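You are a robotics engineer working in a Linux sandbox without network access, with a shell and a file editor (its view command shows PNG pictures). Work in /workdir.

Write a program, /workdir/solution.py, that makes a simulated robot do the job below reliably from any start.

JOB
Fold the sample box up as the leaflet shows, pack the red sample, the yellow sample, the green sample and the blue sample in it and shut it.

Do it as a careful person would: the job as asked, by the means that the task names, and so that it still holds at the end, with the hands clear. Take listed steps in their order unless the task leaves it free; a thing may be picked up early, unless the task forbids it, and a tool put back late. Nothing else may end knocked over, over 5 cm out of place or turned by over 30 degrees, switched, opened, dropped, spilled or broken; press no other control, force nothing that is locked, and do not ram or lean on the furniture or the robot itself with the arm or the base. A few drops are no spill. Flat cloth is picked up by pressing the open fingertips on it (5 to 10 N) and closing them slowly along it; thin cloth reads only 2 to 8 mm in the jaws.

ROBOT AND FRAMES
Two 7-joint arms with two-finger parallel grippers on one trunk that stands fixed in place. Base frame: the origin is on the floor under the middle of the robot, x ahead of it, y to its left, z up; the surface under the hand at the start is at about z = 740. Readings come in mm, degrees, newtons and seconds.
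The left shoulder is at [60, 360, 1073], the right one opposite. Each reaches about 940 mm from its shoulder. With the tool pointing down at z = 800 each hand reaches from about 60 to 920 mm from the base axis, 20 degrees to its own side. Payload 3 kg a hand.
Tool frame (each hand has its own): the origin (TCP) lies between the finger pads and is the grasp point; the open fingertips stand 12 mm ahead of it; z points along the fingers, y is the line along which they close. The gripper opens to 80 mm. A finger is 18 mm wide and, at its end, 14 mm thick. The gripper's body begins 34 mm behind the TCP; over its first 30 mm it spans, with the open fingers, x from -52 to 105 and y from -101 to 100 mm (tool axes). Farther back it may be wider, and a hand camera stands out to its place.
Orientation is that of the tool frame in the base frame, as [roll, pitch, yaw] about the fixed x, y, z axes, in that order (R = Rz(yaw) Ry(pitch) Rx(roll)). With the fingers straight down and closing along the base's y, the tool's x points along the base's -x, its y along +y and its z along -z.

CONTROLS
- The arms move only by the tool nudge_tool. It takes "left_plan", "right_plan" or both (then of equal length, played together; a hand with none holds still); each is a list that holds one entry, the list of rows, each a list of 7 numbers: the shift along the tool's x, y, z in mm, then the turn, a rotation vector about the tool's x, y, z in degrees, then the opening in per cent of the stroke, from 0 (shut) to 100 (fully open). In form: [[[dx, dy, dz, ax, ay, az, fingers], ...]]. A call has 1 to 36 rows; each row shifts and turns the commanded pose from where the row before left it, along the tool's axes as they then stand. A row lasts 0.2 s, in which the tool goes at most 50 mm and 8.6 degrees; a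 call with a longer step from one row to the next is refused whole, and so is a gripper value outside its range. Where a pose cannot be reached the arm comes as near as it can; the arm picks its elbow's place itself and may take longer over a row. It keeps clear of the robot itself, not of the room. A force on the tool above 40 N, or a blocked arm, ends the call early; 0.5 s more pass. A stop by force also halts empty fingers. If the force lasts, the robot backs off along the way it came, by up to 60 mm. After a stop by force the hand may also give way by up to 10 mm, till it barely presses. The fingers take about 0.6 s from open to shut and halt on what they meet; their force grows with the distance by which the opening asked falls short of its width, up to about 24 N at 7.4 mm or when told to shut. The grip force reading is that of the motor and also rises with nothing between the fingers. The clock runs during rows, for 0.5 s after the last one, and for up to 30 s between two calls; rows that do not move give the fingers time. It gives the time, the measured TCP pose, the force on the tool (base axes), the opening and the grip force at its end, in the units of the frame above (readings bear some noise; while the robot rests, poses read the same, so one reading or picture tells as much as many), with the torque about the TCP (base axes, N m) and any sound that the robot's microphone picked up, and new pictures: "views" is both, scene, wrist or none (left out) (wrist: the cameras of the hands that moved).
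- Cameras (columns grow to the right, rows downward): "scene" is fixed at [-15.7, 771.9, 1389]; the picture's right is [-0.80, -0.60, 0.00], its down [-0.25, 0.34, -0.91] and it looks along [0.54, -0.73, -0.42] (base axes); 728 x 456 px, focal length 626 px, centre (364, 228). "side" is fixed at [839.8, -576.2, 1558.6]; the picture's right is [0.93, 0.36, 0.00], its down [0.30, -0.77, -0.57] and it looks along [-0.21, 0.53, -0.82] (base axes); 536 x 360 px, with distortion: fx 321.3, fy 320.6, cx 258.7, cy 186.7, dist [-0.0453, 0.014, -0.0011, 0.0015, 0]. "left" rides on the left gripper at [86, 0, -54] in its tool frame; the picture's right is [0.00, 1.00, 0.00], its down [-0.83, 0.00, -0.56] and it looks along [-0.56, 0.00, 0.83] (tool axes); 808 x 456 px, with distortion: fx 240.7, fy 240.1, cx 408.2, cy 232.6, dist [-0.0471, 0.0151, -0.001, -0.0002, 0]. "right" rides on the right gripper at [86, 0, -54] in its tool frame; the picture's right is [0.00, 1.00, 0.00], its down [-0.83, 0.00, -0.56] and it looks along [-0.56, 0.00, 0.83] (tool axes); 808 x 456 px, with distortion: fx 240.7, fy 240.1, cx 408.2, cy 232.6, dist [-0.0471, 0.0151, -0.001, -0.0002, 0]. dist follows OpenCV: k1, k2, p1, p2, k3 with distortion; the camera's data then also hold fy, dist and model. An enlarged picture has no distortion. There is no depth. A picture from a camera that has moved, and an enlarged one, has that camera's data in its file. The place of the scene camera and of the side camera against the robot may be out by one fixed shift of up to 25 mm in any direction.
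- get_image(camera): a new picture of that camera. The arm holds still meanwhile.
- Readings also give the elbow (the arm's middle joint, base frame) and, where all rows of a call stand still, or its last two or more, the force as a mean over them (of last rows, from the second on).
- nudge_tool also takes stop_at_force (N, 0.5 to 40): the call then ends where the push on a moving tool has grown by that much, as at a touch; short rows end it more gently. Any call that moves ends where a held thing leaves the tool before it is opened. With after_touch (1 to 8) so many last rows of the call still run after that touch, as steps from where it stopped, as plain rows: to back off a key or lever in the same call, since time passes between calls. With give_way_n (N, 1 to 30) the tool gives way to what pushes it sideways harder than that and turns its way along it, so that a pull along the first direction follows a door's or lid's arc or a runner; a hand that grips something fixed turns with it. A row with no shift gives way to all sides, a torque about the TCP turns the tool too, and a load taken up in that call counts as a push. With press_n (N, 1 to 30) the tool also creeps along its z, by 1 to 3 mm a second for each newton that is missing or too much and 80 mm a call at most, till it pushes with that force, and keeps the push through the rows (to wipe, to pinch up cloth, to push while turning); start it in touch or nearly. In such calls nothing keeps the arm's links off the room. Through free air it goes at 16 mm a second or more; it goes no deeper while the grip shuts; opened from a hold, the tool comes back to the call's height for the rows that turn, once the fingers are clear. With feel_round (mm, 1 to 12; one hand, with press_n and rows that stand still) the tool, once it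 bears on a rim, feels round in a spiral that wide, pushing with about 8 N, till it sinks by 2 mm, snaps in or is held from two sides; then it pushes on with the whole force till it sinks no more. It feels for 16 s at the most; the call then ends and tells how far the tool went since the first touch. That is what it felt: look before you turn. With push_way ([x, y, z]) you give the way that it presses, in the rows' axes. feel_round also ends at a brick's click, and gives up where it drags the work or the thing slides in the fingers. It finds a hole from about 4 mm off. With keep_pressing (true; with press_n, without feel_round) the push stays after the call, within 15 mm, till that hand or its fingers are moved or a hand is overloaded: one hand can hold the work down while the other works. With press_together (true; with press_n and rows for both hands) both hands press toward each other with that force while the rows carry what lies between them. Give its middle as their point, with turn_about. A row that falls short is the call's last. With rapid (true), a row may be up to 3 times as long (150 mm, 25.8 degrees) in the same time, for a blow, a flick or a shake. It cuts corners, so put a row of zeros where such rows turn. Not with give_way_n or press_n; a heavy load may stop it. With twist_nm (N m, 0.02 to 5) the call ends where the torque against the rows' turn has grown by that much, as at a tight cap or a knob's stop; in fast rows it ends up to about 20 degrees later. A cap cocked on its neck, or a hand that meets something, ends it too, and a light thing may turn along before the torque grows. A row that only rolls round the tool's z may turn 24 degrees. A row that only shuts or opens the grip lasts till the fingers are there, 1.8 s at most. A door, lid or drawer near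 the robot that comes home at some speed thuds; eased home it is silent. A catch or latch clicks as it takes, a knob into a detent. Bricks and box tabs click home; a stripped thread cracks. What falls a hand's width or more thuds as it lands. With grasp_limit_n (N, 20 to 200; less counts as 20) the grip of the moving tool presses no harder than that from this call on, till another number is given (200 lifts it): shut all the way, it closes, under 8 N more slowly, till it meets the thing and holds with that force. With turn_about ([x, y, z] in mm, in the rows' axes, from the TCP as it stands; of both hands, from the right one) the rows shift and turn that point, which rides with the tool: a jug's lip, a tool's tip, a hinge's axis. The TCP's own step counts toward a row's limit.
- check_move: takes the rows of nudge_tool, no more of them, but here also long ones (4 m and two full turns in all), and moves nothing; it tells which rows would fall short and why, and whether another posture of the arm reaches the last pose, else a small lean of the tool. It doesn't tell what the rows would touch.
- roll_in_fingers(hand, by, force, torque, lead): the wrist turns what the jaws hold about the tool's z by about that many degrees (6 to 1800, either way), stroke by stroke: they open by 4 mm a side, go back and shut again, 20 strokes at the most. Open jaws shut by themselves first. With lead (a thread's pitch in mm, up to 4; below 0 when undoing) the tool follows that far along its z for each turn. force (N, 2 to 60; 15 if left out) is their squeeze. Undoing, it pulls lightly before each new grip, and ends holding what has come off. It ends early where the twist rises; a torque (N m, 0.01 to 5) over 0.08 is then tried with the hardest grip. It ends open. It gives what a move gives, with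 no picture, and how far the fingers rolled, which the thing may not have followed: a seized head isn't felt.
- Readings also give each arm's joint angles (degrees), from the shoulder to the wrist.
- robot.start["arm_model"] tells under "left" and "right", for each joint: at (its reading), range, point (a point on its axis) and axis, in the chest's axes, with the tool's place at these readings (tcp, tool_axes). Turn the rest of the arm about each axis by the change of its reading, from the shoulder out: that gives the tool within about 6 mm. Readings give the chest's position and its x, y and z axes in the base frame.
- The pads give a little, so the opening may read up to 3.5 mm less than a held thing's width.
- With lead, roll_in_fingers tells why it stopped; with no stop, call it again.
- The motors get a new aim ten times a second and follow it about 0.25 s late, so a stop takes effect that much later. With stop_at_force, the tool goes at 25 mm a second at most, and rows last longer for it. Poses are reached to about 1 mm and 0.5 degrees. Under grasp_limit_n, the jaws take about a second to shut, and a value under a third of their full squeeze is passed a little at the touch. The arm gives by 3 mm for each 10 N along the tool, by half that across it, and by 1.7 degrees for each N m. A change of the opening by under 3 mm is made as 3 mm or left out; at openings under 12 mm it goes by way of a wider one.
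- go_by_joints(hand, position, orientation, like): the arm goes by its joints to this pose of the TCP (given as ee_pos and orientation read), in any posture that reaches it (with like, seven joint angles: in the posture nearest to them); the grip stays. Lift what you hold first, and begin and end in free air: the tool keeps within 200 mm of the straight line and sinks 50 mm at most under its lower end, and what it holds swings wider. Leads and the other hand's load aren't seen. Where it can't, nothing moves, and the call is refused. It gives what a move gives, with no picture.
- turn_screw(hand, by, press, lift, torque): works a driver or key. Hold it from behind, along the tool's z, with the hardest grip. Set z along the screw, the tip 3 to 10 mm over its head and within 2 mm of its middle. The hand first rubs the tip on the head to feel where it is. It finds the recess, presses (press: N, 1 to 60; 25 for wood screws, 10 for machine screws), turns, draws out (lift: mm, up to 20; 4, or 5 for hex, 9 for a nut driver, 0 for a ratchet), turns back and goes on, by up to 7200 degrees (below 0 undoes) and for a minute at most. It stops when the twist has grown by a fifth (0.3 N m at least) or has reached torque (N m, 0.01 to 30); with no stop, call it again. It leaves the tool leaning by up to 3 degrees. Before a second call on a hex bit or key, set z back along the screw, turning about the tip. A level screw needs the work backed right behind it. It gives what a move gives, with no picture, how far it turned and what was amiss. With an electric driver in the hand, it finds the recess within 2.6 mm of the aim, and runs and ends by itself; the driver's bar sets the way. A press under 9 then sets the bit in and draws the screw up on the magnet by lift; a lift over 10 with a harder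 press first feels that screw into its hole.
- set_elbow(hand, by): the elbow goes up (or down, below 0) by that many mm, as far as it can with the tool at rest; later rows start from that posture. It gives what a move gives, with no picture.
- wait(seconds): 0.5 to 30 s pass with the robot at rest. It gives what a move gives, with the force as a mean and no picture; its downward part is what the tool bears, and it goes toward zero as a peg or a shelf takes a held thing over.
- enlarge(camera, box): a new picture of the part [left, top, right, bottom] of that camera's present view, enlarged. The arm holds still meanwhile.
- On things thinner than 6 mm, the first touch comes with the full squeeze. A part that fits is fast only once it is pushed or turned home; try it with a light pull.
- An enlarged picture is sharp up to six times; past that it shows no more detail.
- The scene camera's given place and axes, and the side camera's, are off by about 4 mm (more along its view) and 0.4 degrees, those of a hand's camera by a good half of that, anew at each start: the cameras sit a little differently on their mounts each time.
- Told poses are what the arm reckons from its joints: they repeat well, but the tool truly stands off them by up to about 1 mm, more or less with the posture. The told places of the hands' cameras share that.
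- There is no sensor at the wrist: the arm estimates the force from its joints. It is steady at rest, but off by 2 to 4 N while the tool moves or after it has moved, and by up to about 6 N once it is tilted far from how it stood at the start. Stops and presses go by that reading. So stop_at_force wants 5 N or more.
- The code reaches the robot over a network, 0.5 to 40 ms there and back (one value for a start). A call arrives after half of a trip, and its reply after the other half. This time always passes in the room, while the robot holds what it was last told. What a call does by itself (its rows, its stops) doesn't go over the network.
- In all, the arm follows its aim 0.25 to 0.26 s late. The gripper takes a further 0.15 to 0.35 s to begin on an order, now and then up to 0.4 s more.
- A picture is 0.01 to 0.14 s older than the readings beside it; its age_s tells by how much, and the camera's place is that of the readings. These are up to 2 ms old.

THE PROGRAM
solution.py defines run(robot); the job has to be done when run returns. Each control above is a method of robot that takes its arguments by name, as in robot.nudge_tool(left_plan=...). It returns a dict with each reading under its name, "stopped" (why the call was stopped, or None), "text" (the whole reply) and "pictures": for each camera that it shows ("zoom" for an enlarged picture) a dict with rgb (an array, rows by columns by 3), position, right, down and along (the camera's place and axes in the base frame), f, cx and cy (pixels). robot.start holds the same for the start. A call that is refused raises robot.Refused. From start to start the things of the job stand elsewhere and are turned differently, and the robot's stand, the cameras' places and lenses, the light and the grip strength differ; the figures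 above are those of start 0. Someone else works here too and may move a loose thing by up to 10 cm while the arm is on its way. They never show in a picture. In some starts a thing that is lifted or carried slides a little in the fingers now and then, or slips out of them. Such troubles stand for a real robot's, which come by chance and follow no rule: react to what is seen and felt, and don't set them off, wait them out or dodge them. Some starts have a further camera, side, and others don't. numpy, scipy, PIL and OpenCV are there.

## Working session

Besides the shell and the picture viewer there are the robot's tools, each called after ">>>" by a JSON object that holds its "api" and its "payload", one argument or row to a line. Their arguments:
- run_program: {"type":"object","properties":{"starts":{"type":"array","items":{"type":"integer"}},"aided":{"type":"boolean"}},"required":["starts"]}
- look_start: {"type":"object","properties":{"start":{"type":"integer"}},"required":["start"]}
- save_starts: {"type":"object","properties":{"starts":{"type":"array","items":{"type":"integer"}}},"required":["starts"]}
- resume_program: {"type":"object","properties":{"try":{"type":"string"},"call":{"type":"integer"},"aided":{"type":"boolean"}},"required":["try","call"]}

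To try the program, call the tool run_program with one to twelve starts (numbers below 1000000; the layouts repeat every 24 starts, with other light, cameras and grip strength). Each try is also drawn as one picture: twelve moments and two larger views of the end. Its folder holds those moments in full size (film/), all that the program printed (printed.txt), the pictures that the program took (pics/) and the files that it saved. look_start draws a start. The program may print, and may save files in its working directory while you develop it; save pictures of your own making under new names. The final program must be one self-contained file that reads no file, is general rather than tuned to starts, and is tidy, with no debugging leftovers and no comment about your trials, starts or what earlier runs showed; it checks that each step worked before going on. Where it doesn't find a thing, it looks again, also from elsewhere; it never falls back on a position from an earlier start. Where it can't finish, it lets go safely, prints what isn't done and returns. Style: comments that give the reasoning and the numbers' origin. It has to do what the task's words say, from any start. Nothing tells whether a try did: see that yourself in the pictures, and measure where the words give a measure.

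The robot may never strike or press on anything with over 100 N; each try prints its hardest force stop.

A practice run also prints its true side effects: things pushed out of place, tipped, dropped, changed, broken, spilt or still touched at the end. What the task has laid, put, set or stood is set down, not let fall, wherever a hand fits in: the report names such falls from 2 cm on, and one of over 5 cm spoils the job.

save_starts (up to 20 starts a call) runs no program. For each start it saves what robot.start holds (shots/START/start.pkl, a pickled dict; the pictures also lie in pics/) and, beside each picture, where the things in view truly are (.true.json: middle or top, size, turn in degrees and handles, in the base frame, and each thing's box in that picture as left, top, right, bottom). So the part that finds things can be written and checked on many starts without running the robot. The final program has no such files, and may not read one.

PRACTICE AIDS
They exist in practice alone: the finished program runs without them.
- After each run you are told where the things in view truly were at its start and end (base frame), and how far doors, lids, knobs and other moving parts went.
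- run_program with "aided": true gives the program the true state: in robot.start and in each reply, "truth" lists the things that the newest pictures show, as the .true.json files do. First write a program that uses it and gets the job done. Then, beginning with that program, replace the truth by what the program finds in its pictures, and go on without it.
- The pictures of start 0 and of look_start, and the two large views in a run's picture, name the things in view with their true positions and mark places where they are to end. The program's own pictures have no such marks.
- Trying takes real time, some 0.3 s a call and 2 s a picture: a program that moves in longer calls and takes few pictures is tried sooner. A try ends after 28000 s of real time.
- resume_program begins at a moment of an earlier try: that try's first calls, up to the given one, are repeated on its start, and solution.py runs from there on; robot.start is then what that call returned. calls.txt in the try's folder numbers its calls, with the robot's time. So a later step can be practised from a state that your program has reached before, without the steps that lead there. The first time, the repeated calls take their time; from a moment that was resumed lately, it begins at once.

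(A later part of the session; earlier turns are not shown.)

```bash
cd /workdir; cp -r src /tmp/src_ctx10_start; cat src/00* src/10* src/20* src/60*
```

```text
"""Fold the sample box, pack the four samples and shut the lid."""

import re
from contextlib import suppress

import cv2
import numpy as np
from scipy import ndimage
from scipy.spatial.transform import Rotation

# ---------------------------------------------------------------------------
# Geometry helpers (mm and degrees throughout)
# ---------------------------------------------------------------------------

X, Y, Z = np.eye(3)
DOWN = np.diag([-1.0, 1.0, -1.0])  # fingers straight down, closing along y


class Trouble(Exception):
    """A step could not be done."""


def vec(*parts):
    return np.array(parts, float)


def unit(v):
    v = np.asarray(v, float)
    return v / np.linalg.norm(v)


def cos_sin(deg):
    return np.cos(np.radians(deg)), np.sin(np.radians(deg))


def rot(axis, deg):
    x, y, z = unit(axis)
    k = np.array([[0, -z, y], [z, 0, -x], [-y, x, 0]])
    c, s = cos_sin(deg)
    return np.eye(3) + s * k + (1 - c) * k @ k


def wrap(deg, period=360.0):
    return (deg + period / 2) % period - period / 2


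def tool(yaw, lean=0.0, toward=X):
    """Fingers down, turned by yaw, then the wrist leant toward a direction."""
    upright = rot(Z, yaw) @ DOWN
    return rot(np.cross(Z, toward), lean) @ upright if lean else upright


def lattice(*ranges):
    """Every combination of these values, one to a row."""
    return np.stack(np.meshgrid(*ranges), -1).reshape(-1, len(ranges))


def sweep(path, start, end, steps):
    """path(*values) at even steps after the start values up to the end."""
    start, end = np.atleast_1d(start), np.atleast_1d(end)
    return [path(*(start + (end - start) * k / steps)) for k in range(1, steps + 1)]


class Solid:
    """A convex prism: an outline in its own x-y plane between two heights."""

    def __init__(self, outline, low, high):
        outline = np.array(outline, float)
        side = np.roll(outline, -1, 0) - outline
        if np.sum(outline[:, 0] * side[:, 1] - outline[:, 1] * side[:, 0]) < 0:
            outline = outline[::-1]
            side = np.roll(outline, -1, 0) - outline
        out = np.c_[side[:, 1], -side[:, 0]] / np.linalg.norm(side, axis=1)[:, None]
        self.outline = outline
        self.normals = np.vstack([Z, -Z, np.c_[out, np.zeros(len(out))]])
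        self.offsets = np.r_[high, -low, np.sum(out * outline, 1)]
        self.cut = np.zeros(len(self.normals), bool)  # faces that are cut edges of card

    def holds(self, points):
        return np.all(points @ self.normals.T <= self.offsets, 1)

    def hit(self, eye, rays):
        """How far along each ray it is entered (inf: missed), and by which face."""
        speed = rays @ self.normals.T
        speed[np.abs(speed) < 1e-9] = 1e-9
        reach = (self.offsets - self.normals @ eye) / speed
        entering = np.where(speed < 0, reach, -np.inf)
        enter = entering.max(1)
        leave = np.where(speed > 0, reach, np.inf).min(1)
        return np.where((enter < leave) & (enter > 0), enter, np.inf), entering.argmax(1)


def block(x0, x1, y0, y1, z0, z1):
    return Solid([(x0, y0), (x1, y0), (x1, y1), (x0, y1)], z0, z1)
# ---------------------------------------------------------------------------
# The box: a tree of flat panels joined by creases
#
# Box frame: origin on the table under the middle of the base, u along the long
# walls (away from the robot), v toward the front wall, z up. All lengths are
# those of the flat blank, measured in straightened pictures of it.
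# ---------------------------------------------------------------------------

CARD = 3.0        # thickness; the creases lie in its middle
HALF_U = 91.5     # creases of the sides
HALF_V = 71.5     # creases of the front and back wall
EAR_V = 68.5      # creases of the ears
WALL = 45.5       # height of the front and back wall, crease to crease
SIDE = 44.6       # a side, crease to edge
WALL_TOP = 6.0    # the strip over which the inner wall rolls
INNER = 43.2      # the inner wall without its tabs
LID_V = -117.2    # crease of the lid
FLAP_V = -249.7   # crease of the lid's flap
LID_U = 87.5      # creases of the lid's wings
FLAP = 37.0       # the flap, crease to edge
RIM = 48.5        # height of the locked front wall


class Panel:
    def __init__(self, parent, hinge, outward, *outlines):
        self.parent = parent
        self.hinge = vec(*hinge, 0)
        self.axis = np.cross(vec(*outward, 0), Z)
        self.solids = [Solid(o, -CARD / 2, CARD / 2) for o in outlines]


def both_halves(*points):
    return list(points) + [(-u, v) for u, v in reversed(points)]


def make_panels():
    top = HALF_V + WALL
    inner = top + WALL_TOP
    end = inner + INNER
    tabs = [[(s * 32.7, end), (s * 67.5, end), (s * 65.5, end + 3.1), (s * 34.7, end + 3.1)]
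            for s in (-1, 1)]
    panels = {
        "base": Panel(None, (0, 0), (0, 1), both_halves((HALF_U, -HALF_V), (HALF_U, HALF_V))),
        "front": Panel("base", (0, HALF_V), (0, 1), both_halves((92.6, HALF_V), (92.6, top))),
        "top": Panel("front", (0, top), (0, 1), both_halves((88.4, top), (88.4, inner))),
        "inner": Panel("top", (0, inner), (0, 1), both_halves((88.4, inner), (85.4, end)), *tabs),
        "back": Panel("base", (0, -HALF_V), (0, -1), both_halves((HALF_U, -HALF_V), (HALF_U, LID_V))),
        "lid": Panel("back", (0, LID_V), (0, -1), both_halves((LID_U, LID_V), (LID_U, FLAP_V))),
        "flap": Panel("lid", (0, FLAP_V), (0, -1), both_halves((81.9, FLAP_V), (70.6, FLAP_V - FLAP))),
    }
    wing = [(87.5, -122.8), (94.1, -124.2), (101.6, -128.9), (109.4, -137.6),
            (116.7, -148.8), (124.1, -163.4), (124.1, -228.6), (87.5, -242.6)]
    for s in (-1, 1):
        u0, u1 = s * HALF_U, s * (HALF_U + SIDE)
        panels["side", s] = Panel("base", (u0, 0), (s, 0),
                                  [(u0, -EAR_V), (u1, -EAR_V), (u1, EAR_V), (u0, EAR_V)])
        for t, tip in ((1, 127.0), (-1, 120.5)):
            ear = [(94.4, EAR_V), (134.2, EAR_V), (134.2, tip - 20), (124.2, tip), (94.4, tip)]
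            panels["ear", s, t] = Panel(("side", s), (0, t * EAR_V), (0, t),
                                        [(s * u, t * v) for u, v in ear])
        panels["wing", s] = Panel("lid", (s * LID_U, 0), (s, 0), [(s * u, v) for u, v in wing])
    return panels


PANELS = make_panels()
SIDES = [("side", s) for s in (-1, 1)]
EARS = [("ear", s, t) for t in (-1, 1) for s in (-1, 1)]
WINGS = [("wing", s) for s in (-1, 1)]


def unfold(angles):
    """Where each panel lies in the box frame: {name: (rotation, shift)}."""
    frames = {None: (np.eye(3), vec(0, 0, CARD / 2))}
    for name, panel in PANELS.items():
        turn, shift = frames[panel.parent]
        own = rot(panel.axis, angles.get(name, 0.0))
        frames[name] = turn @ own, shift + turn @ (panel.hinge - own @ panel.hinge)
    del frames[None]
    return frames


def on_panel(name, angles, point):
    turn, shift = unfold(angles)[name]
    return turn @ vec(*point) + shift


def in_blank(points):
    return np.any([s.holds(points) for p in PANELS.values() for s in p.solids], 0)


def make_rims(spacing=4.0):
    """Points on the box's edges: panel, point, direction along the edge, face.

    A cut edge has points on both faces (+1, -1), with the card to the left of the
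    direction as seen from that face. A crease has them on its axis (face 0), once in
    each direction, since either side of it may turn out to be the box's outline.
    """
    rims = []
    for index, panel in enumerate(PANELS.values()):
        for solid in panel.solids:
            corners = np.c_[solid.outline, np.zeros(len(solid.outline))]
            for k, (a, b) in enumerate(zip(corners, np.roll(corners, -1, 0)), 2):
                count = max(1, int(np.linalg.norm(b - a) / spacing))
                points = a + (np.arange(count)[:, None] + 0.5) / count * (b - a)
                cut = ~in_blank(points + solid.normals[k])
                solid.cut[k] = cut.mean() > 0.5
                hinged = panel.parent and np.linalg.norm(np.cross(a + b - 2 * panel.hinge, panel.axis)) < 0.1
                for s in (1, -1):
                    rims += [(index, p + s * CARD / 2 * Z, s * unit(b - a), s) for p in points[cut]]
                    rims += [(index, p, s * unit(b - a), 0) for p in points[~cut] if hinged]
    return [np.array(column) for column in zip(*rims)]


RIM_PANEL, RIM_POINT, RIM_ALONG, RIM_FACE = make_rims()


def rims_carried_by(creases):
    """Which rim points move when one of these creases turns."""
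    carried = set(creases)
    for name, panel in PANELS.items():
        if panel.parent in carried:
            carried.add(name)
    return np.array([name in carried for name in PANELS])[RIM_PANEL]


class Box:
    """What is known of the box: x, y, z, yaw of its frame and every crease's angle."""

    def __init__(self, state):
        self.state = dict(state)

    def __getitem__(self, key):
        return self.state.get(key, 0.0)

    def changed(self, changes):
        return Box({**self.state, **changes})

    @property
    def axes(self):
        return rot(Z, self["yaw"])

    @property
    def origin(self):
        return vec(self["x"], self["y"], self["z"])

    def to_base(self, points):
        return np.asarray(points, float) @ self.axes.T + self.origin

    def from_base(self, points):
        return (np.asarray(points, float) - self.origin) @ self.axes

    def frames(self):
        axes = self.axes
        return {name: (axes @ turn, axes @ shift + self.origin)
                for name, (turn, shift) in unfold(self.state).items()}

    def rims(self, which):
        """Base-frame points, edge directions and face normals of these rim points."""
        turns, shifts = (np.array(c)[RIM_PANEL[which]] for c in zip(*self.frames().values()))
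        return (np.einsum("nij,nj->ni", turns, RIM_POINT[which]) + shifts,
                np.einsum("nij,nj->ni", turns, RIM_ALONG[which]),
                turns[:, :, 2] * RIM_FACE[which, None])

    def solids(self):
        return [(solid, *frame, name) for name, frame in self.frames().items()
                for solid in PANELS[name].solids]
# ---------------------------------------------------------------------------
# Moving the arms
#
# A waypoint is (position, axes, opening in mm) in the box frame; None keeps a part
# as it is. The two arms reckon their places up to 3 mm apart, so the right arm sets
# the frame and the left one gets an offset.
# ---------------------------------------------------------------------------

HANDS = ("left", "right")
OTHER = {"left": "right", "right": "left"}
SHOULDER = {"left": vec(60, 360, 1073), "right": vec(60, -360, 1073)}
YAW_MIDDLE = {"left": -88, "right": 68}  # the last joint turns 165 degrees either way of this
TIP = 12.0          # fingertips ahead of the TCP
FINGER = 13.2       # a fingertip's thickness
FINGER_HALF = 8.75  # half its width
STIFFNESS = 2.3     # N for each mm that the aim lies under a surface
STAY = (None, None, None)


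class Slipped(Trouble):
    """What the hand carried has left it."""


def lean_and_yaw(hand, axes):
    """Split an orientation into a lean (rotation vector) and a yaw within the wrist's range."""
    back = -axes[:, 2]
    across = np.cross(Z, back)
    size = np.linalg.norm(across)
    lean = across / size * np.arctan2(size, back[2]) if size > 1e-9 else np.zeros(3)
    upright = Rotation.from_rotvec(-lean).as_matrix() @ axes @ DOWN
    yaw = np.degrees(np.arctan2(upright[1, 0], upright[0, 0]))
    return lean, YAW_MIDDLE[hand] + wrap(yaw - YAW_MIDDLE[hand])


def rows_needed(hand, start, end, step, turn):
    (lean0, yaw0), (lean1, yaw1) = lean_and_yaw(hand, start[1]), lean_and_yaw(hand, end[1])
    angle = np.degrees(np.linalg.norm(lean1 - lean0)) + abs(yaw1 - yaw0)
    return int(max(1, np.ceil(np.linalg.norm(end[0] - start[0]) / step), np.ceil(angle / turn)))


def between(hand, start, end, count):
    """Poses from start to end; the yaw goes the way that stays within the wrist's range."""
    (lean0, yaw0), (lean1, yaw1) = lean_and_yaw(hand, start[1]), lean_and_yaw(hand, end[1])
    return [(start[0] + (end[0] - start[0]) * f,
             Rotation.from_rotvec(lean0 + (lean1 - lean0) * f).as_matrix() @ tool(yaw0 + (yaw1 - yaw0) * f),
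             end[2]) for f in np.arange(1, count + 1) / count]


def as_rows(start, poses):
    return [[float(n) for n in (*(a[1].T @ (b[0] - a[0])),
                                *Rotation.from_matrix(a[1].T @ b[1]).as_rotvec(degrees=True), b[2] / 0.8)]
            for a, b in zip([start] + poses, poses)]


def tip_drop(axes):
    """From the TCP to the lowest line of the fingertips, for a hand that leans edgewise."""
    return axes @ vec(-7.5 * np.clip(axes[2, 0] * 50, -1, 1), 0, TIP)


class Rig:
    def __init__(self, robot):
        self.robot = robot
        self.reading = robot.start
        self.box = Box({})
        self.mount = {hand: np.zeros(8) for hand in HANDS}
        self.sink = {hand: 0.0 for hand in HANDS}  # how much too high each arm reckons itself
        self.aim = {hand: (*self.told(hand), float(np.clip(self.width(hand), 0, 80))) for hand in HANDS}
        self.clicks = 0

    # -- readings --

    def note(self, reply):
        if "left_ee_pos" in reply:
            self.reading = reply
        self.clicks += sum(line.count("click") for line in reply["text"].splitlines()
                           if line.startswith("heard"))
        return reply

    def told(self, hand):
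        return (vec(*self.reading[hand + "_ee_pos"]),
                Rotation.from_euler("xyz", self.reading[hand + "_orientation"], degrees=True).as_matrix())

    def offset(self, hand):
        return vec(*self.mount[hand][6:], -self.sink[hand])

    def at(self, hand):
        """The measured TCP in the box frame."""
        return self.box.from_base(self.told(hand)[0] + self.offset(hand))

    def aimed(self, hand):
        """The commanded waypoint."""
        position, axes, opening = self.aim[hand]
        return self.box.from_base(position + self.offset(hand)), self.box.axes.T @ axes, opening

    def width(self, hand):
        return self.reading[hand + "_width"]

    def force(self, hand):
        return self.box.axes.T @ vec(*self.reading[hand + "_ft_force"])

    def local(self, position, axes, opening=None):
        """A waypoint from a pose in the base frame."""
        return self.box.from_base(position), self.box.axes.T @ axes, opening

    def view(self, hand):
        picture = self.note(self.robot.get_image(camera=hand))["pictures"][hand]
        own, other = ((self.told(h)[0] + self.offset(h), self.told(h)[1], self.width(h))
                      for h in (hand, OTHER[hand]))
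        return View(picture, self.mount[hand], own, other)

    def wait(self, seconds):
        self.note(self.robot.wait(seconds=seconds))

    # -- motion --

    def sync(self, hand):
        """Count further rows from where the hand really is, which cancels its lag."""
        self.aim[hand] = (*self.told(hand), self.aim[hand][2])

    def resolve(self, hand, waypoint, last):
        position, axes, opening = waypoint
        return (last[0] if position is None else self.box.to_base(position) - self.offset(hand),
                last[1] if axes is None else self.box.axes @ axes,
                last[2] if opening is None else float(opening))

    def paths(self, routes, step, turn):
        """One pose for each row; hands that move together reach their waypoints together."""
        paths = {hand: [self.aim[hand]] for hand in routes}
        for waypoints in zip(*routes.values()):
            ends = {h: self.resolve(h, w, paths[h][-1]) for h, w in zip(routes, waypoints)}
            count = max(rows_needed(h, paths[h][-1], ends[h], step, turn) for h in routes)
            for hand in routes:
                paths[hand] += between(hand, paths[hand][-1], ends[hand], count)
        return {hand: path[1:] for hand, path in paths.items()}

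    def go_both(self, routes, step=40, turn=8, hold=0, carrying=False, **options):
        """Move through waypoints at step mm a row, then stand for hold rows.

        Returns whether a touch asked for with stop_at_force has ended the move.
        """
        paths = {h: path + path[-1:] * hold for h, path in self.paths(routes, step, turn).items()}
        resumed = 0
        while all(paths.values()):
            plans = {h + "_plan": [as_rows(self.aim[h], path[:36])] for h, path in paths.items()}
            reply = self.note(self.robot.nudge_tool(**plans, **options))
            stopped, done = reply["stopped"], 36
            fell_short = "short by" in reply["text"]
            for hand, path in paths.items():
                self.aim[hand] = path[:36][-1]
                position, axes = self.told(hand)
                off = np.linalg.norm(position - self.aim[hand][0])
                twisted = np.degrees(Rotation.from_matrix(axes.T @ self.aim[hand][1]).magnitude())
                if stopped or fell_short or "press_n" in options:
                    self.sync(hand)
                if fell_short and not stopped and (off > 12 or twisted > 4):
                    raise Trouble(f"the {hand} hand cannot reach its place")
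            if stopped and "left the tool" in stopped:
                if carrying:
                    raise Slipped(stopped)
                # Card that slides off a finger is reported like a lost load: carry on.
                resumed += 1
                row = re.search(r"row (\d+)", stopped)
                done = int(row.group(1)) - 1 if row else 0
                if resumed > 8:
                    raise Trouble(stopped)
            elif stopped and "stop_at_force" in options:
                return True
            elif stopped:
                raise Trouble(stopped)
            paths = {hand: path[done:] for hand, path in paths.items()}
        return False

    def unwind(self, hand):
        """With the upper arm upright, joints 1 and 3 share an axis and drift against each other
        from move to move, till the elbow swings in to the trunk. Turn them back."""
        joints = self.reading[hand + "_joint angles"]
        if abs(joints[0]) > 30 and abs(joints[1]) < 25:
            with suppress(self.robot.Refused):
                self.note(self.robot.go_by_joints(
                    hand=hand, position=self.reading[hand + "_ee_pos"],
                    orientation=self.reading[hand + "_orientation"],
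                    like=[0, abs(joints[1]), wrap(joints[0] + joints[2]), joints[3], 0, *joints[5:]]))
                self.sync(hand)

    def reaches(self, hand, route):
        """Whether the robot says that the hand can follow this route."""
        rows = as_rows(self.aim[hand], self.paths({hand: route}, 200, 45)[hand])
        return "would fall short" not in self.robot.check_move(**{hand + "_plan": [rows]})["text"]

    def go(self, hand, *waypoints, **options):
        return self.go_both({hand: waypoints}, **options)

    def shift(self, hand, by, **options):
        return self.go(hand, (self.aimed(hand)[0] + by, None, None), **options)

    def grip(self, hand, opening, **options):
        self.go(hand, (None, None, opening), hold=3, **options)

    def rise(self, hand, height, **options):
        """Straight up, so that no finger drags over the card."""
        self.shift(hand, max(0.0, height - self.aimed(hand)[0][2]) * Z, **options)

    def hover(self, hand, waypoint, height, **options):
        """Up, then across to stand over a waypoint."""
        here, (position, axes, opening) = self.aimed(hand)[0], waypoint
        height = max(height, position[2])
        self.go(hand, (vec(*here[:2], max(height, here[2])), None, None),
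                (vec(*position[:2], height), axes, opening), **options)

    def descend(self, hand, waypoint):
        """Down onto a waypoint, feeling the last of the way: a sample may have come to lie there."""
        position, axes, opening = waypoint
        above = min(self.aimed(hand)[0][2], max(position[2] + 15, SAMPLE_HEIGHT + 2 * TIP))
        self.go(hand, (vec(*position[:2], above), axes, opening), step=25)
        self.sync(hand)
        if self.go(hand, waypoint, step=5, stop_at_force=10) and self.at(hand)[2] > position[2] + 5:
            raise Trouble(f"something lies under the {hand} hand")

    def way(self, hand, direction):
        return [float(n) for n in self.aimed(hand)[1].T @ unit(direction)]


def let_go(rig):
    """Set down and release what is held, then lift both hands together, which keeps the arms apart."""
    for hand in HANDS:
        rig.sync(hand)
        if rig.aim[hand][2] < rig.width(hand) - 2:
            with suppress(Trouble):
                if rig.width(hand) > SAMPLE_WIDTH - 6:
                    rig.go(hand, (vec(*rig.at(hand)[:2], TIP), None, None), step=5, stop_at_force=6)
                rig.grip(hand, min(80, rig.width(hand) + (8 if rig.width(hand) > 15 else 30)))
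    lift = np.clip(150 - min(rig.at(hand)[2] for hand in HANDS), 30, 140)
    for move in (vec(0, 0, lift), vec(0, 60, 0)):
        with suppress(Trouble):
            rig.go_both({hand: [(rig.aimed(hand)[0] + move * vec(1, side, 1), None, None)]
                         for hand, side in zip(HANDS, (1, -1))}, step=15)
```

```bash
cd /workdir; cat src/75* src/70*
```

```text
# ---------------------------------------------------------------------------
# Folding the tray: sides, ears, front wall
#
# A crease springs back: held for 8 s it keeps about 0.59 of the angle it was bent to,
# so each one is bent well past where it is to stand. One hand pins the card meanwhile.
# ---------------------------------------------------------------------------

SET_TIME = 8.0


def insist(job, what, step, done, scans, height=190):
    """Repeat a step until what is seen after it is as it should be."""
    for _ in range(4):
        if done():
            return
        try:
            step()
        except Trouble as trouble:
            print(f"{what}: {trouble}")
            let_go(job.rig)
        keep_clear(job, inspect(job.rig, scans, height))
    if not done():
        raise Trouble(what)


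def step_off(rig, worker, height=65):
    """The working hand leaves sideways first: rising, the holder would meet its forearm."""
    rig.rise(worker, height, step=20)
    rig.shift(worker, vec(0, 110 if worker == "left" else -110, 30))
    rig.rise(OTHER[worker], 110, step=20)


def drag_blank(rig, work):
    """Fingertips grip the card better than the table does, though they creep by a sixth of the way."""
    stand_clear(rig, "left")
    hold_down(rig, "right", 0, 0, tool(90), newtons=12)
    rig.shift("right", 1.15 * (work.origin - rig.box.origin) @ rig.box.axes, step=8)
    rig.rise("right", 110, step=20)
    rig.box = rig.box.changed({"x": work["x"], "y": work["y"]})


def turn_blank(rig, work):
    """One hand would twist on the spot; two, set wide apart, turn the blank."""
    stand_clear(rig, "left")
    hold_down(rig, "right", 0, -140, tool(90), newtons=12)
    hold_down(rig, "left", 0, 140, tool(-90), newtons=12)
    gap = (work.origin - rig.box.origin) @ rig.box.axes
    turn = wrap(work["yaw"] - rig.box["yaw"])

    def route(hand):
        position, axes, _ = rig.aimed(hand)
        return sweep(lambda f: (rot(Z, f * turn) @ position + f * gap, rot(Z, f * turn) @ axes, None), 0, 1.1, 4)

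    rig.go_both({hand: route(hand) for hand in HANDS}, step=6, turn=3)
    rig.go_both({hand: [(rig.aimed(hand)[0] + 100 * Z, None, None)] for hand in HANDS}, step=20)
    rig.box = rig.box.changed({key: work[key] for key in PLACE})


def slide_blank(job):
    """Bring the blank to the work place."""
    rig, work = job.rig, job.work

    def gap():
        return np.linalg.norm(work.origin - rig.box.origin)

    insist(job, "dragging the blank", lambda: drag_blank(rig, work), lambda: gap() < 25, {})
    insist(job, "turning the blank", lambda: turn_blank(rig, work),
           lambda: gap() < 8 and abs(wrap(work["yaw"] - rig.box["yaw"])) < 2, {})


def buckle_up(rig, hand, toward, radius):
    """Raise a flat panel by its cut edge, against which a fingertip stands on the table.

    No finger gets under card that lies flat, but pressed edge-on with 12 N the card
    sticks to the finger and follows it round an arc about the crease. Returns whether it
    did: a finger that has lost the edge is carried on far past the arc's end.
    """
    press = {"press_n": 12, "push_way": rig.way(hand, toward), "keep_pressing": True}
    rig.go(hand, STAY, hold=6, **press)
    start = rig.aimed(hand)[0]

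    def arc(angle):
        c, s = cos_sin(angle)
        return start + radius * ((1 - c) * toward + s * Z), None, None

    rig.go(hand, *sweep(arc, 0, 63, 21), hold=10, **press)
    return (rig.at(hand) - arc(63)[0]) @ toward < 40


def raise_side(rig, s):
    name = ("side", s)
    axes = tool(90, 15 + 3 * s, -Y)  # leaning away from the other arm

    def pusher(out, z):
        """The finger's outer face so far beyond the crease, its tip so high."""
        return vec(s * (HALF_U + out + FINGER), -55, z + 0.2) - tip_drop(axes), axes, 0

    def against(angle):
        """The fingertip's edge on the side's outer face, 33 mm from the crease."""
        c, n = cos_sin(angle)
        return pusher(33 * c + CARD / 2 * n, CARD / 2 + 33 * n - CARD / 2 * c)

    rig.hover("right", pusher(56, 0), 110)
    hold_down(rig, "left", -5 - s * 25, 58, tool(-90, 8, Y))
    glance(rig, ["right"])
    if rig.box[name] < 20:
        # Aimed a little low, the tip stands firmly on the table, or past its edge under the card.
        rig.descend("right", pusher(51, -2.5))
        if not buckle_up(rig, "right", -s * X, SIDE):
            raise Trouble("the finger has slipped off the card's edge")
        rig.hover("right", pusher(58, 0), 80)
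    rig.descend("right", pusher(58, 15))
    rig.go("right", *(pusher(*p) for p in ((56, 4), (38, 4), (30, 14), (20, 24), (10, 30))),
           *sweep(against, 70, 130, 6), step=5)
    rig.go("right", *sweep(against, 130, 168, 6), step=4)
    rig.wait(SET_TIME)
    rig.go("right", *sweep(against, 168, 80, 8), pusher(25, 36), step=10)
    step_off(rig, "right")
    # Bent this far, the side drags its ears over the flat walls, which splays them.
    rig.box = rig.box.changed({name: 87, ("ear", s, 1): -20, ("ear", s, -1): -20})


def turn_ear(rig, s, t):
    """Sweep an ear round with the edge of one pad of the open hand."""
    name = ("ear", s, t)
    hinge, sense = vec(s * HALF_U, t * EAR_V, 19), s * t
    # At the front the camera is turned away from the other hand.
    flip = 180 * (s > 0 and t > 0)
    pad = np.sign(rot(Z, sense * 60) @ (s * X) @ tool(flip - 30 * sense)[:, 1])
    corners = lattice([-FINGER_HALF, FINGER_HALF], [pad * 40, pad * (40 + FINGER)], [0])

    def against(angle):
        """The hand turns at either end, or its other finger would meet the side, and its flare the ear."""
        axes = tool(flip - sense * min(max(30, 18 - 0.6 * angle), 180 - angle))
        turn = rot(Z, sense * angle)
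        along, outward = turn @ (t * Y), turn @ (s * X)
        corner = min(corners @ axes.T, key=lambda corner: corner @ outward)
        return hinge + 38 * along + CARD / 2 * outward - corner, axes, 80

    start = -52  # 20 degrees beyond the furthest that an ear is splayed
    rig.hover("right", (vec(s * 100, -60, 0), against(start)[1], 80), 110)
    hold_down(rig, "left", -s * 48 * (t > 0), 162, tool(-90, 14, Y), opening=50)
    rig.go("right", (vec(s * 100, -60, 70), None, None))
    come_over(rig, "right", against(start), 70)
    rig.descend("right", against(start))
    # A front ear should stop short of square, to lie under the rolled wall. A back ear must not:
    # the rising back wall would jam under it. A long hold would let the side sag.
    furthest = 154 if t > 0 else 168
    rig.go("right", *sweep(against, start, furthest, 22), step=10)
    rig.wait(1)
    rig.go("right", *sweep(against, furthest, 65, 7), step=15)
    step_off(rig, "right")
    rig.box = rig.box.changed({name: 0.54 * furthest})


def inner_wall_end(front, roll):
    """The (v, z) of the inner wall's outer face at its end; its upper crease takes 3/4 of the roll."""
    angles = {"front": front, "top": 0.75 * roll, "inner": 0.25 * roll}
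    return on_panel("inner", angles, (0, HALF_V + WALL + WALL_TOP + INNER, -CARD / 2))[1:]


def outer_finger(v, z, opening):
    """The left hand with the outer face of its finger on the box's side at v, its tip z high."""
    return vec(0, v + FINGER + opening / 2, z + TIP), tool(0), opening


def lift_inner_wall(rig):
    rig.hover("left", outer_finger(172, 0, 0), 110)
    hold_down(rig, "right", 0, -150, tool(90))
    glance(rig, ["left"])
    rig.descend("left", outer_finger(172, 0, 0))
    buckle_up(rig, "left", -Y, 47)
    here = rig.aimed("left")[0]
    rig.go("left", (here + vec(0, 5, 15), None, None), (here + vec(0, 60, 15), None, None), step=10)
    rig.sync("left")
    rig.rise("right", 110, step=20)
    rig.box = rig.box.changed({"top": 18})


def raise_front(rig):
    """Push the front wall up by the inner wall's end, along a path on which that does not slip."""
    def against(front, roll, opening):
        v, z = inner_wall_end(front, roll)
        return outer_finger(v, max(2, z - 12), opening)

    rig.hover("left", outer_finger(174, 4, 0), 110)
    hold_down(rig, "right", 0, -58, tool(90, 6, -Y), opening=30)  # between the back ears
    glance(rig, ["left"])
    rig.descend("left", outer_finger(174, 4, 0))
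    # The upper creases bend by 20 degrees before they pass enough on to the lowest one.
    # Opening the hand moves its palm away from the wall's end and from the other hand.
    front, roll = rig.box["front"], rig.box["top"] + rig.box["inner"]
    path = [(front + (72 - front) * part, max(21 + more, roll + min(more, 20)), opening) for part, more, opening in
            ((0, 7, 0), (0.15, 11, 0), (0.3, 17, 14), (0.45, 24, 26), (0.62, 29, 38), (0.83, 34, 38), (1, 34, 38))]
    rig.go("left", *(against(*p) for p in path), step=5)
    rig.wait(5)
    rig.go("left", against(60, path[-1][1] - 5, 38), outer_finger(150, 80, 38), step=10)
    rig.rise("right", 110, step=20)
    rig.box = rig.box.changed({"front": 37, "top": max(32, roll), "inner": 1})


def roll_inner_wall(rig):
    """Roll the inner wall over the ears and squeeze it till its tabs stand over their slots."""
    def fork(inner, outer, z):
        """The pads at these v, the TCP so high."""
        return vec(0, (inner + outer) / 2, z), None, outer - inner

    rig.hover("left", outer_finger(150, 72, 38), 120)
    hold_down(rig, "right", 0, -125, tool(90))
    glance(rig, ["left"])
    rig.descend("left", outer_finger(150, 72, 38))
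    # Pressing down rather than in keeps the front wall near 80 degrees and bends the
    # upper crease. Further in, the wall would push the ears into the inner wall's way.
    path = ((110, 72), (92, 76), (75, 76), (62, 72), (54, 66), (50, 60), (48, 54), (47, 48))
    rig.go("left", *(outer_finger(v, z, 38) for v, z in path), step=5)
    # The outer finger now backs the front wall while the other bends the second crease,
    # then takes a new, low hold and draws the tabs along the base.
    path = ((54, 88, 58), (47, 84, 55), (45, 80, 50), (46, 77, 44), (49, 75, 38), (53, 75, 33),
            (44, 76, 32), (34, 76, 28), (34, 76, 22), (38, 75, 19), (44, 74, 18),
            (50, 74, 17), (56, 73.5, 17), (62, 73.5, 17), (68, 73.5, 17))
    for p in path:
        rig.go("left", fork(*p), step=3, hold=3)
    rig.grip("left", 0)
    # The tabs scrape along the base and come in slowly, till the three layers measure 9.3 mm.
    for _ in range(15):
        if rig.width("left") < 9.8:
            break
        rig.go("left", STAY, hold=10)
    # With the grip eased to 9 N the palm presses the wall's top down past the fingers.
    rig.shift("left", -5 * Z, step=3, hold=5)
    rig.go("left", (None, None, 6), hold=8)
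    rig.shift("left", -9 * Z, step=3, hold=6)
    rig.go("left", (rig.aimed("left")[0] + 12 * Z, None, 50), hold=3)
    rig.rise("left", 110, step=20)
    rig.rise("right", 110, step=20)
    rig.box = rig.box.changed({"front": 89.5, "top": 79, "inner": 100, **dict.fromkeys(SIDES, 90),
                               ("ear", 1, 1): 90, ("ear", -1, 1): 90})


def press_tabs_home(rig):
    """Press on the wall's top with 20 N; each tab clicks."""
    stand_clear(rig, "right")
    come_over(rig, "left", (vec(0, 68, 63), tool(0), 0), 110)
    rig.descend("left", (vec(0, 68, 63), tool(0), 0))
    rig.go("left", (vec(0, 68, 48), None, None), step=2, hold=3)
    rig.rise("left", 110, step=20)
    rig.box = rig.box.changed({"top": 87, "inner": 92})


def fold_tray(job):
    rig = job.rig
    for s in (1, -1):
        insist(job, "raising a side", lambda: raise_side(rig, s), lambda: rig.box["side", s] > 78,
               {("side", s): (-2, 110), ("ear", s, 1): (-50, 10), ("ear", s, -1): (-50, 10)})
    for name in EARS:
        insist(job, "turning an ear in", lambda: turn_ear(rig, *name[1:]),
               lambda: rig.box[name] > (70 if name[2] > 0 else 84), {name: (-50, 130)})
    insist(job, "lifting the inner wall", lambda: lift_inner_wall(rig),
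           lambda: rig.box["top"] > 8, {"top": (-4, 70)})
    insist(job, "raising the front wall", lambda: raise_front(rig),
           lambda: rig.box["front"] > 25, {"front": (-2, 80), "top": (-4, 100)})
    insist(job, "rolling the inner wall in", lambda: roll_inner_wall(rig),
           lambda: rig.box["front"] > 84, {"front": (-2, 95), "top": (-4, 120)})
    insist(job, "locking the front wall", lambda: press_tabs_home(rig), lambda: rig.clicks > 0, {})
# ---------------------------------------------------------------------------
# Looking
# ---------------------------------------------------------------------------

PLACE = {"x": 4, "y": 4, "yaw": 2}


def borne_out(box, views, which=ALL_RIMS, share=0.6, least=25):
    """A right fit finds over nine edge points in ten, a wrong place under half."""
    found, expected = support(box, views, which)
    return expected >= least and found > share * expected


def fit_box(box, views, scans):
    """The box as these views show it, or None. scans maps doubtful creases to their ranges."""
    doubtful = rims_carried_by(scans)
    free = {**PLACE, **{name: 3 for name in box.state if name in PANELS}, **dict.fromkeys(scans, 8)}
    for search in (False, True):
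        if search:
            box = relocate(box, views, 120, 120, 40)
        box = refine(box, views, PLACE, which=ALL_RIMS[~doubtful])
        fit = refine(box, views, free, (8, 5, 3, 2) if scans else (4, 3, 2))
        if not all(borne_out(fit, views, ALL_RIMS[rims_carried_by([name])], 0.93, 8) for name in scans):
            others = [refine(other, views, free, (4, 3, 2)) for other in scan_creases(box, views, scans)]
            # What was expected has a start of five points.
            fit = max([fit] + others, key=lambda trial: merit(trial, views) + 5 * (trial is fit))
        if borne_out(fit, views):
            return fit
    return None


def glance(rig, hands, scans=None):
    """Bring the box up to date from where the hands are. Returns how far it moved, or None."""
    box = fit_box(rig.box, [rig.view(hand) for hand in hands], scans or {})
    if box is None:
        return None
    marks = [(0, -150, 0), (0, 150, 0)]
    moved = np.linalg.norm(box.to_base(marks) - rig.box.to_base(marks), axis=1).max()
    rig.box = box
    return moved


def stand_clear(rig, hand):
    """Up and to the hand's own side, over nothing that stands tall."""
    if hand == "left" and rig.at("right")[1] > 100:  # it has reached across for a sample
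        stand_clear(rig, "right")
    side = 1 if hand == "left" else -1
    rig.rise(hand, 150)
    place = vec(520, rig.box["y"] + 30 + side * 300, rig.box["z"] + 260)
    rig.hover(hand, rig.local(place, DOWN), 0)
    rig.unwind(hand)


def inspect(rig, scans=None, height=190):
    """Look the whole box over with the right hand's camera, from more sides if need be."""
    stand_clear(rig, "left")
    views = []
    for yaw in (0, 90, 180, 45):
        rig.hover("right", (vec(-20, -50, height), tool(yaw), 80), height, hold=1)
        rig.unwind("right")
        views.insert(0, rig.view("right"))
        box = fit_box(rig.box, views[:2], scans or {}) if len(views) > 1 else None
        if box:
            rig.box = box
            return views
    raise Trouble("the box is not to be seen")


def come_over(rig, hand, waypoint, height=110):
    """Stand over a waypoint and look once more, since the box may have been moved meanwhile."""
    for _ in range(3):
        rig.hover(hand, waypoint, height, hold=1)
        moved = glance(rig, [hand])
        if moved is None or moved < 5:
            return


def hold_down(rig, hand, u, v, axes, opening=80, newtons=27, top=CARD, height=110):
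    """Pin the card with the fingertips, and stay so: the arm is a spring."""
    touch = vec(u, v, top) - tip_drop(axes)
    come_over(rig, hand, (touch, axes, opening), height)
    rig.descend(hand, (touch + 2 * Z, axes, opening))
    unloaded = rig.force(hand)[2]
    rig.go(hand, (touch - 0.8 * newtons / STIFFNESS * Z, None, None), step=3, hold=2)
    if abs(rig.at(hand)[2] - touch[2]) > 4:
        raise Trouble(f"the {hand} hand does not find the card where it should be")
    missing = newtons - (rig.force(hand)[2] - min(unloaded, 0))
    rig.shift(hand, -np.clip(missing / STIFFNESS, 0, 6) * Z, step=2, hold=1)


def feel_height(rig, hand, u, v, axes):
    """How much higher than reckoned the flat card lies, by a touch."""
    come_over(rig, hand, (vec(u, v, 40), axes, 80), 90)
    rig.go(hand, (vec(u, v, 40), None, None), step=25)
    if not rig.go(hand, (vec(u, v, -10), None, None), step=3, stop_at_force=7):
        raise Trouble("no table under the box")
    rig.shift(hand, -4 * Z, step=2, hold=1)
    error = rig.at(hand)[2] - TIP - CARD
    rig.rise(hand, 90)
    return error


def calibrate(rig, hand, position, yaws):
    """Views of the flat blank with the wrist turned, which part the camera's errors from its place."""
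    views = []
    for yaw in yaws:
        rig.hover(hand, (position, tool(yaw), 80), position[2], hold=1)
        views.append(rig.view(hand))
    return views


def fit_camera(rig, hand, views):
    """Fit a hand's camera and the blank together; None if they do not agree in every view."""
    box = refine(rig.box, views, {"x": 10, "y": 10, "yaw": 3}, (12, 8, 5, 3, 2), [rig.mount[hand]])
    if all(borne_out(box, [view]) for view in views):
        return box
    rig.mount[hand][:] = 0
    return None


def find_blank(rig):
    """Find the flat blank, which lies in front of the right arm with its lid to the right."""
    for x, y in ((560, -300), (560, -150), (620, -420)):
        rig.go_both({"left": [rig.local(vec(560, y + 450, 1050), DOWN, 80)],
                     "right": [rig.local(vec(x, y, 1050), DOWN, 80)]}, hold=1)
        views = [rig.view("right"), rig.view("left")]
        guess = Box({"x": x + 120, "y": y + 150, "z": rig.box["z"], "yaw": 0})
        box = relocate(guess, views[:1], 150, 280, 45)
        found, expected = support(box, views[:1], reach=5.0)
        if found > 0.6 * expected > 60:
            rig.box = box
            # Shut, the fingers hide other parts of the table than open.
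            rig.go_both({hand: [(None, None, 0)] for hand in HANDS}, hold=4)
            return views + [rig.view(hand) for hand in HANDS]
    raise Trouble("the flat box is not to be seen")


def survey(rig):
    """Find the blank, the table's height and both cameras' errors. Returns the views from above."""
    rig.box = Box({"z": 740.0})  # the height given for the table, until it has been touched
    for _ in range(3):
        overview = find_blank(rig)
        stand_clear(rig, "left")
        views = calibrate(rig, "right", vec(-20, -50, 180), (0, 180, 90))
        box = fit_camera(rig, "right", views)
        if box is None:
            continue
        rig.box = box
        rig.box = box.changed({"z": box["z"] + feel_height(rig, "right", 0, 0, tool(90))})
        rig.box = fit_camera(rig, "right", views) or rig.box
        stand_clear(rig, "right")
        box = fit_camera(rig, "left", calibrate(rig, "left", vec(-70, 150, 180), (0, -180, -90)))
        if box is not None and np.linalg.norm(rig.box.origin - box.origin) < 7:
            rig.mount["left"][6:] += (rig.box.origin - box.origin)[:2]
            return overview
    raise Trouble("the cameras' pictures of the flat box do not agree")
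```

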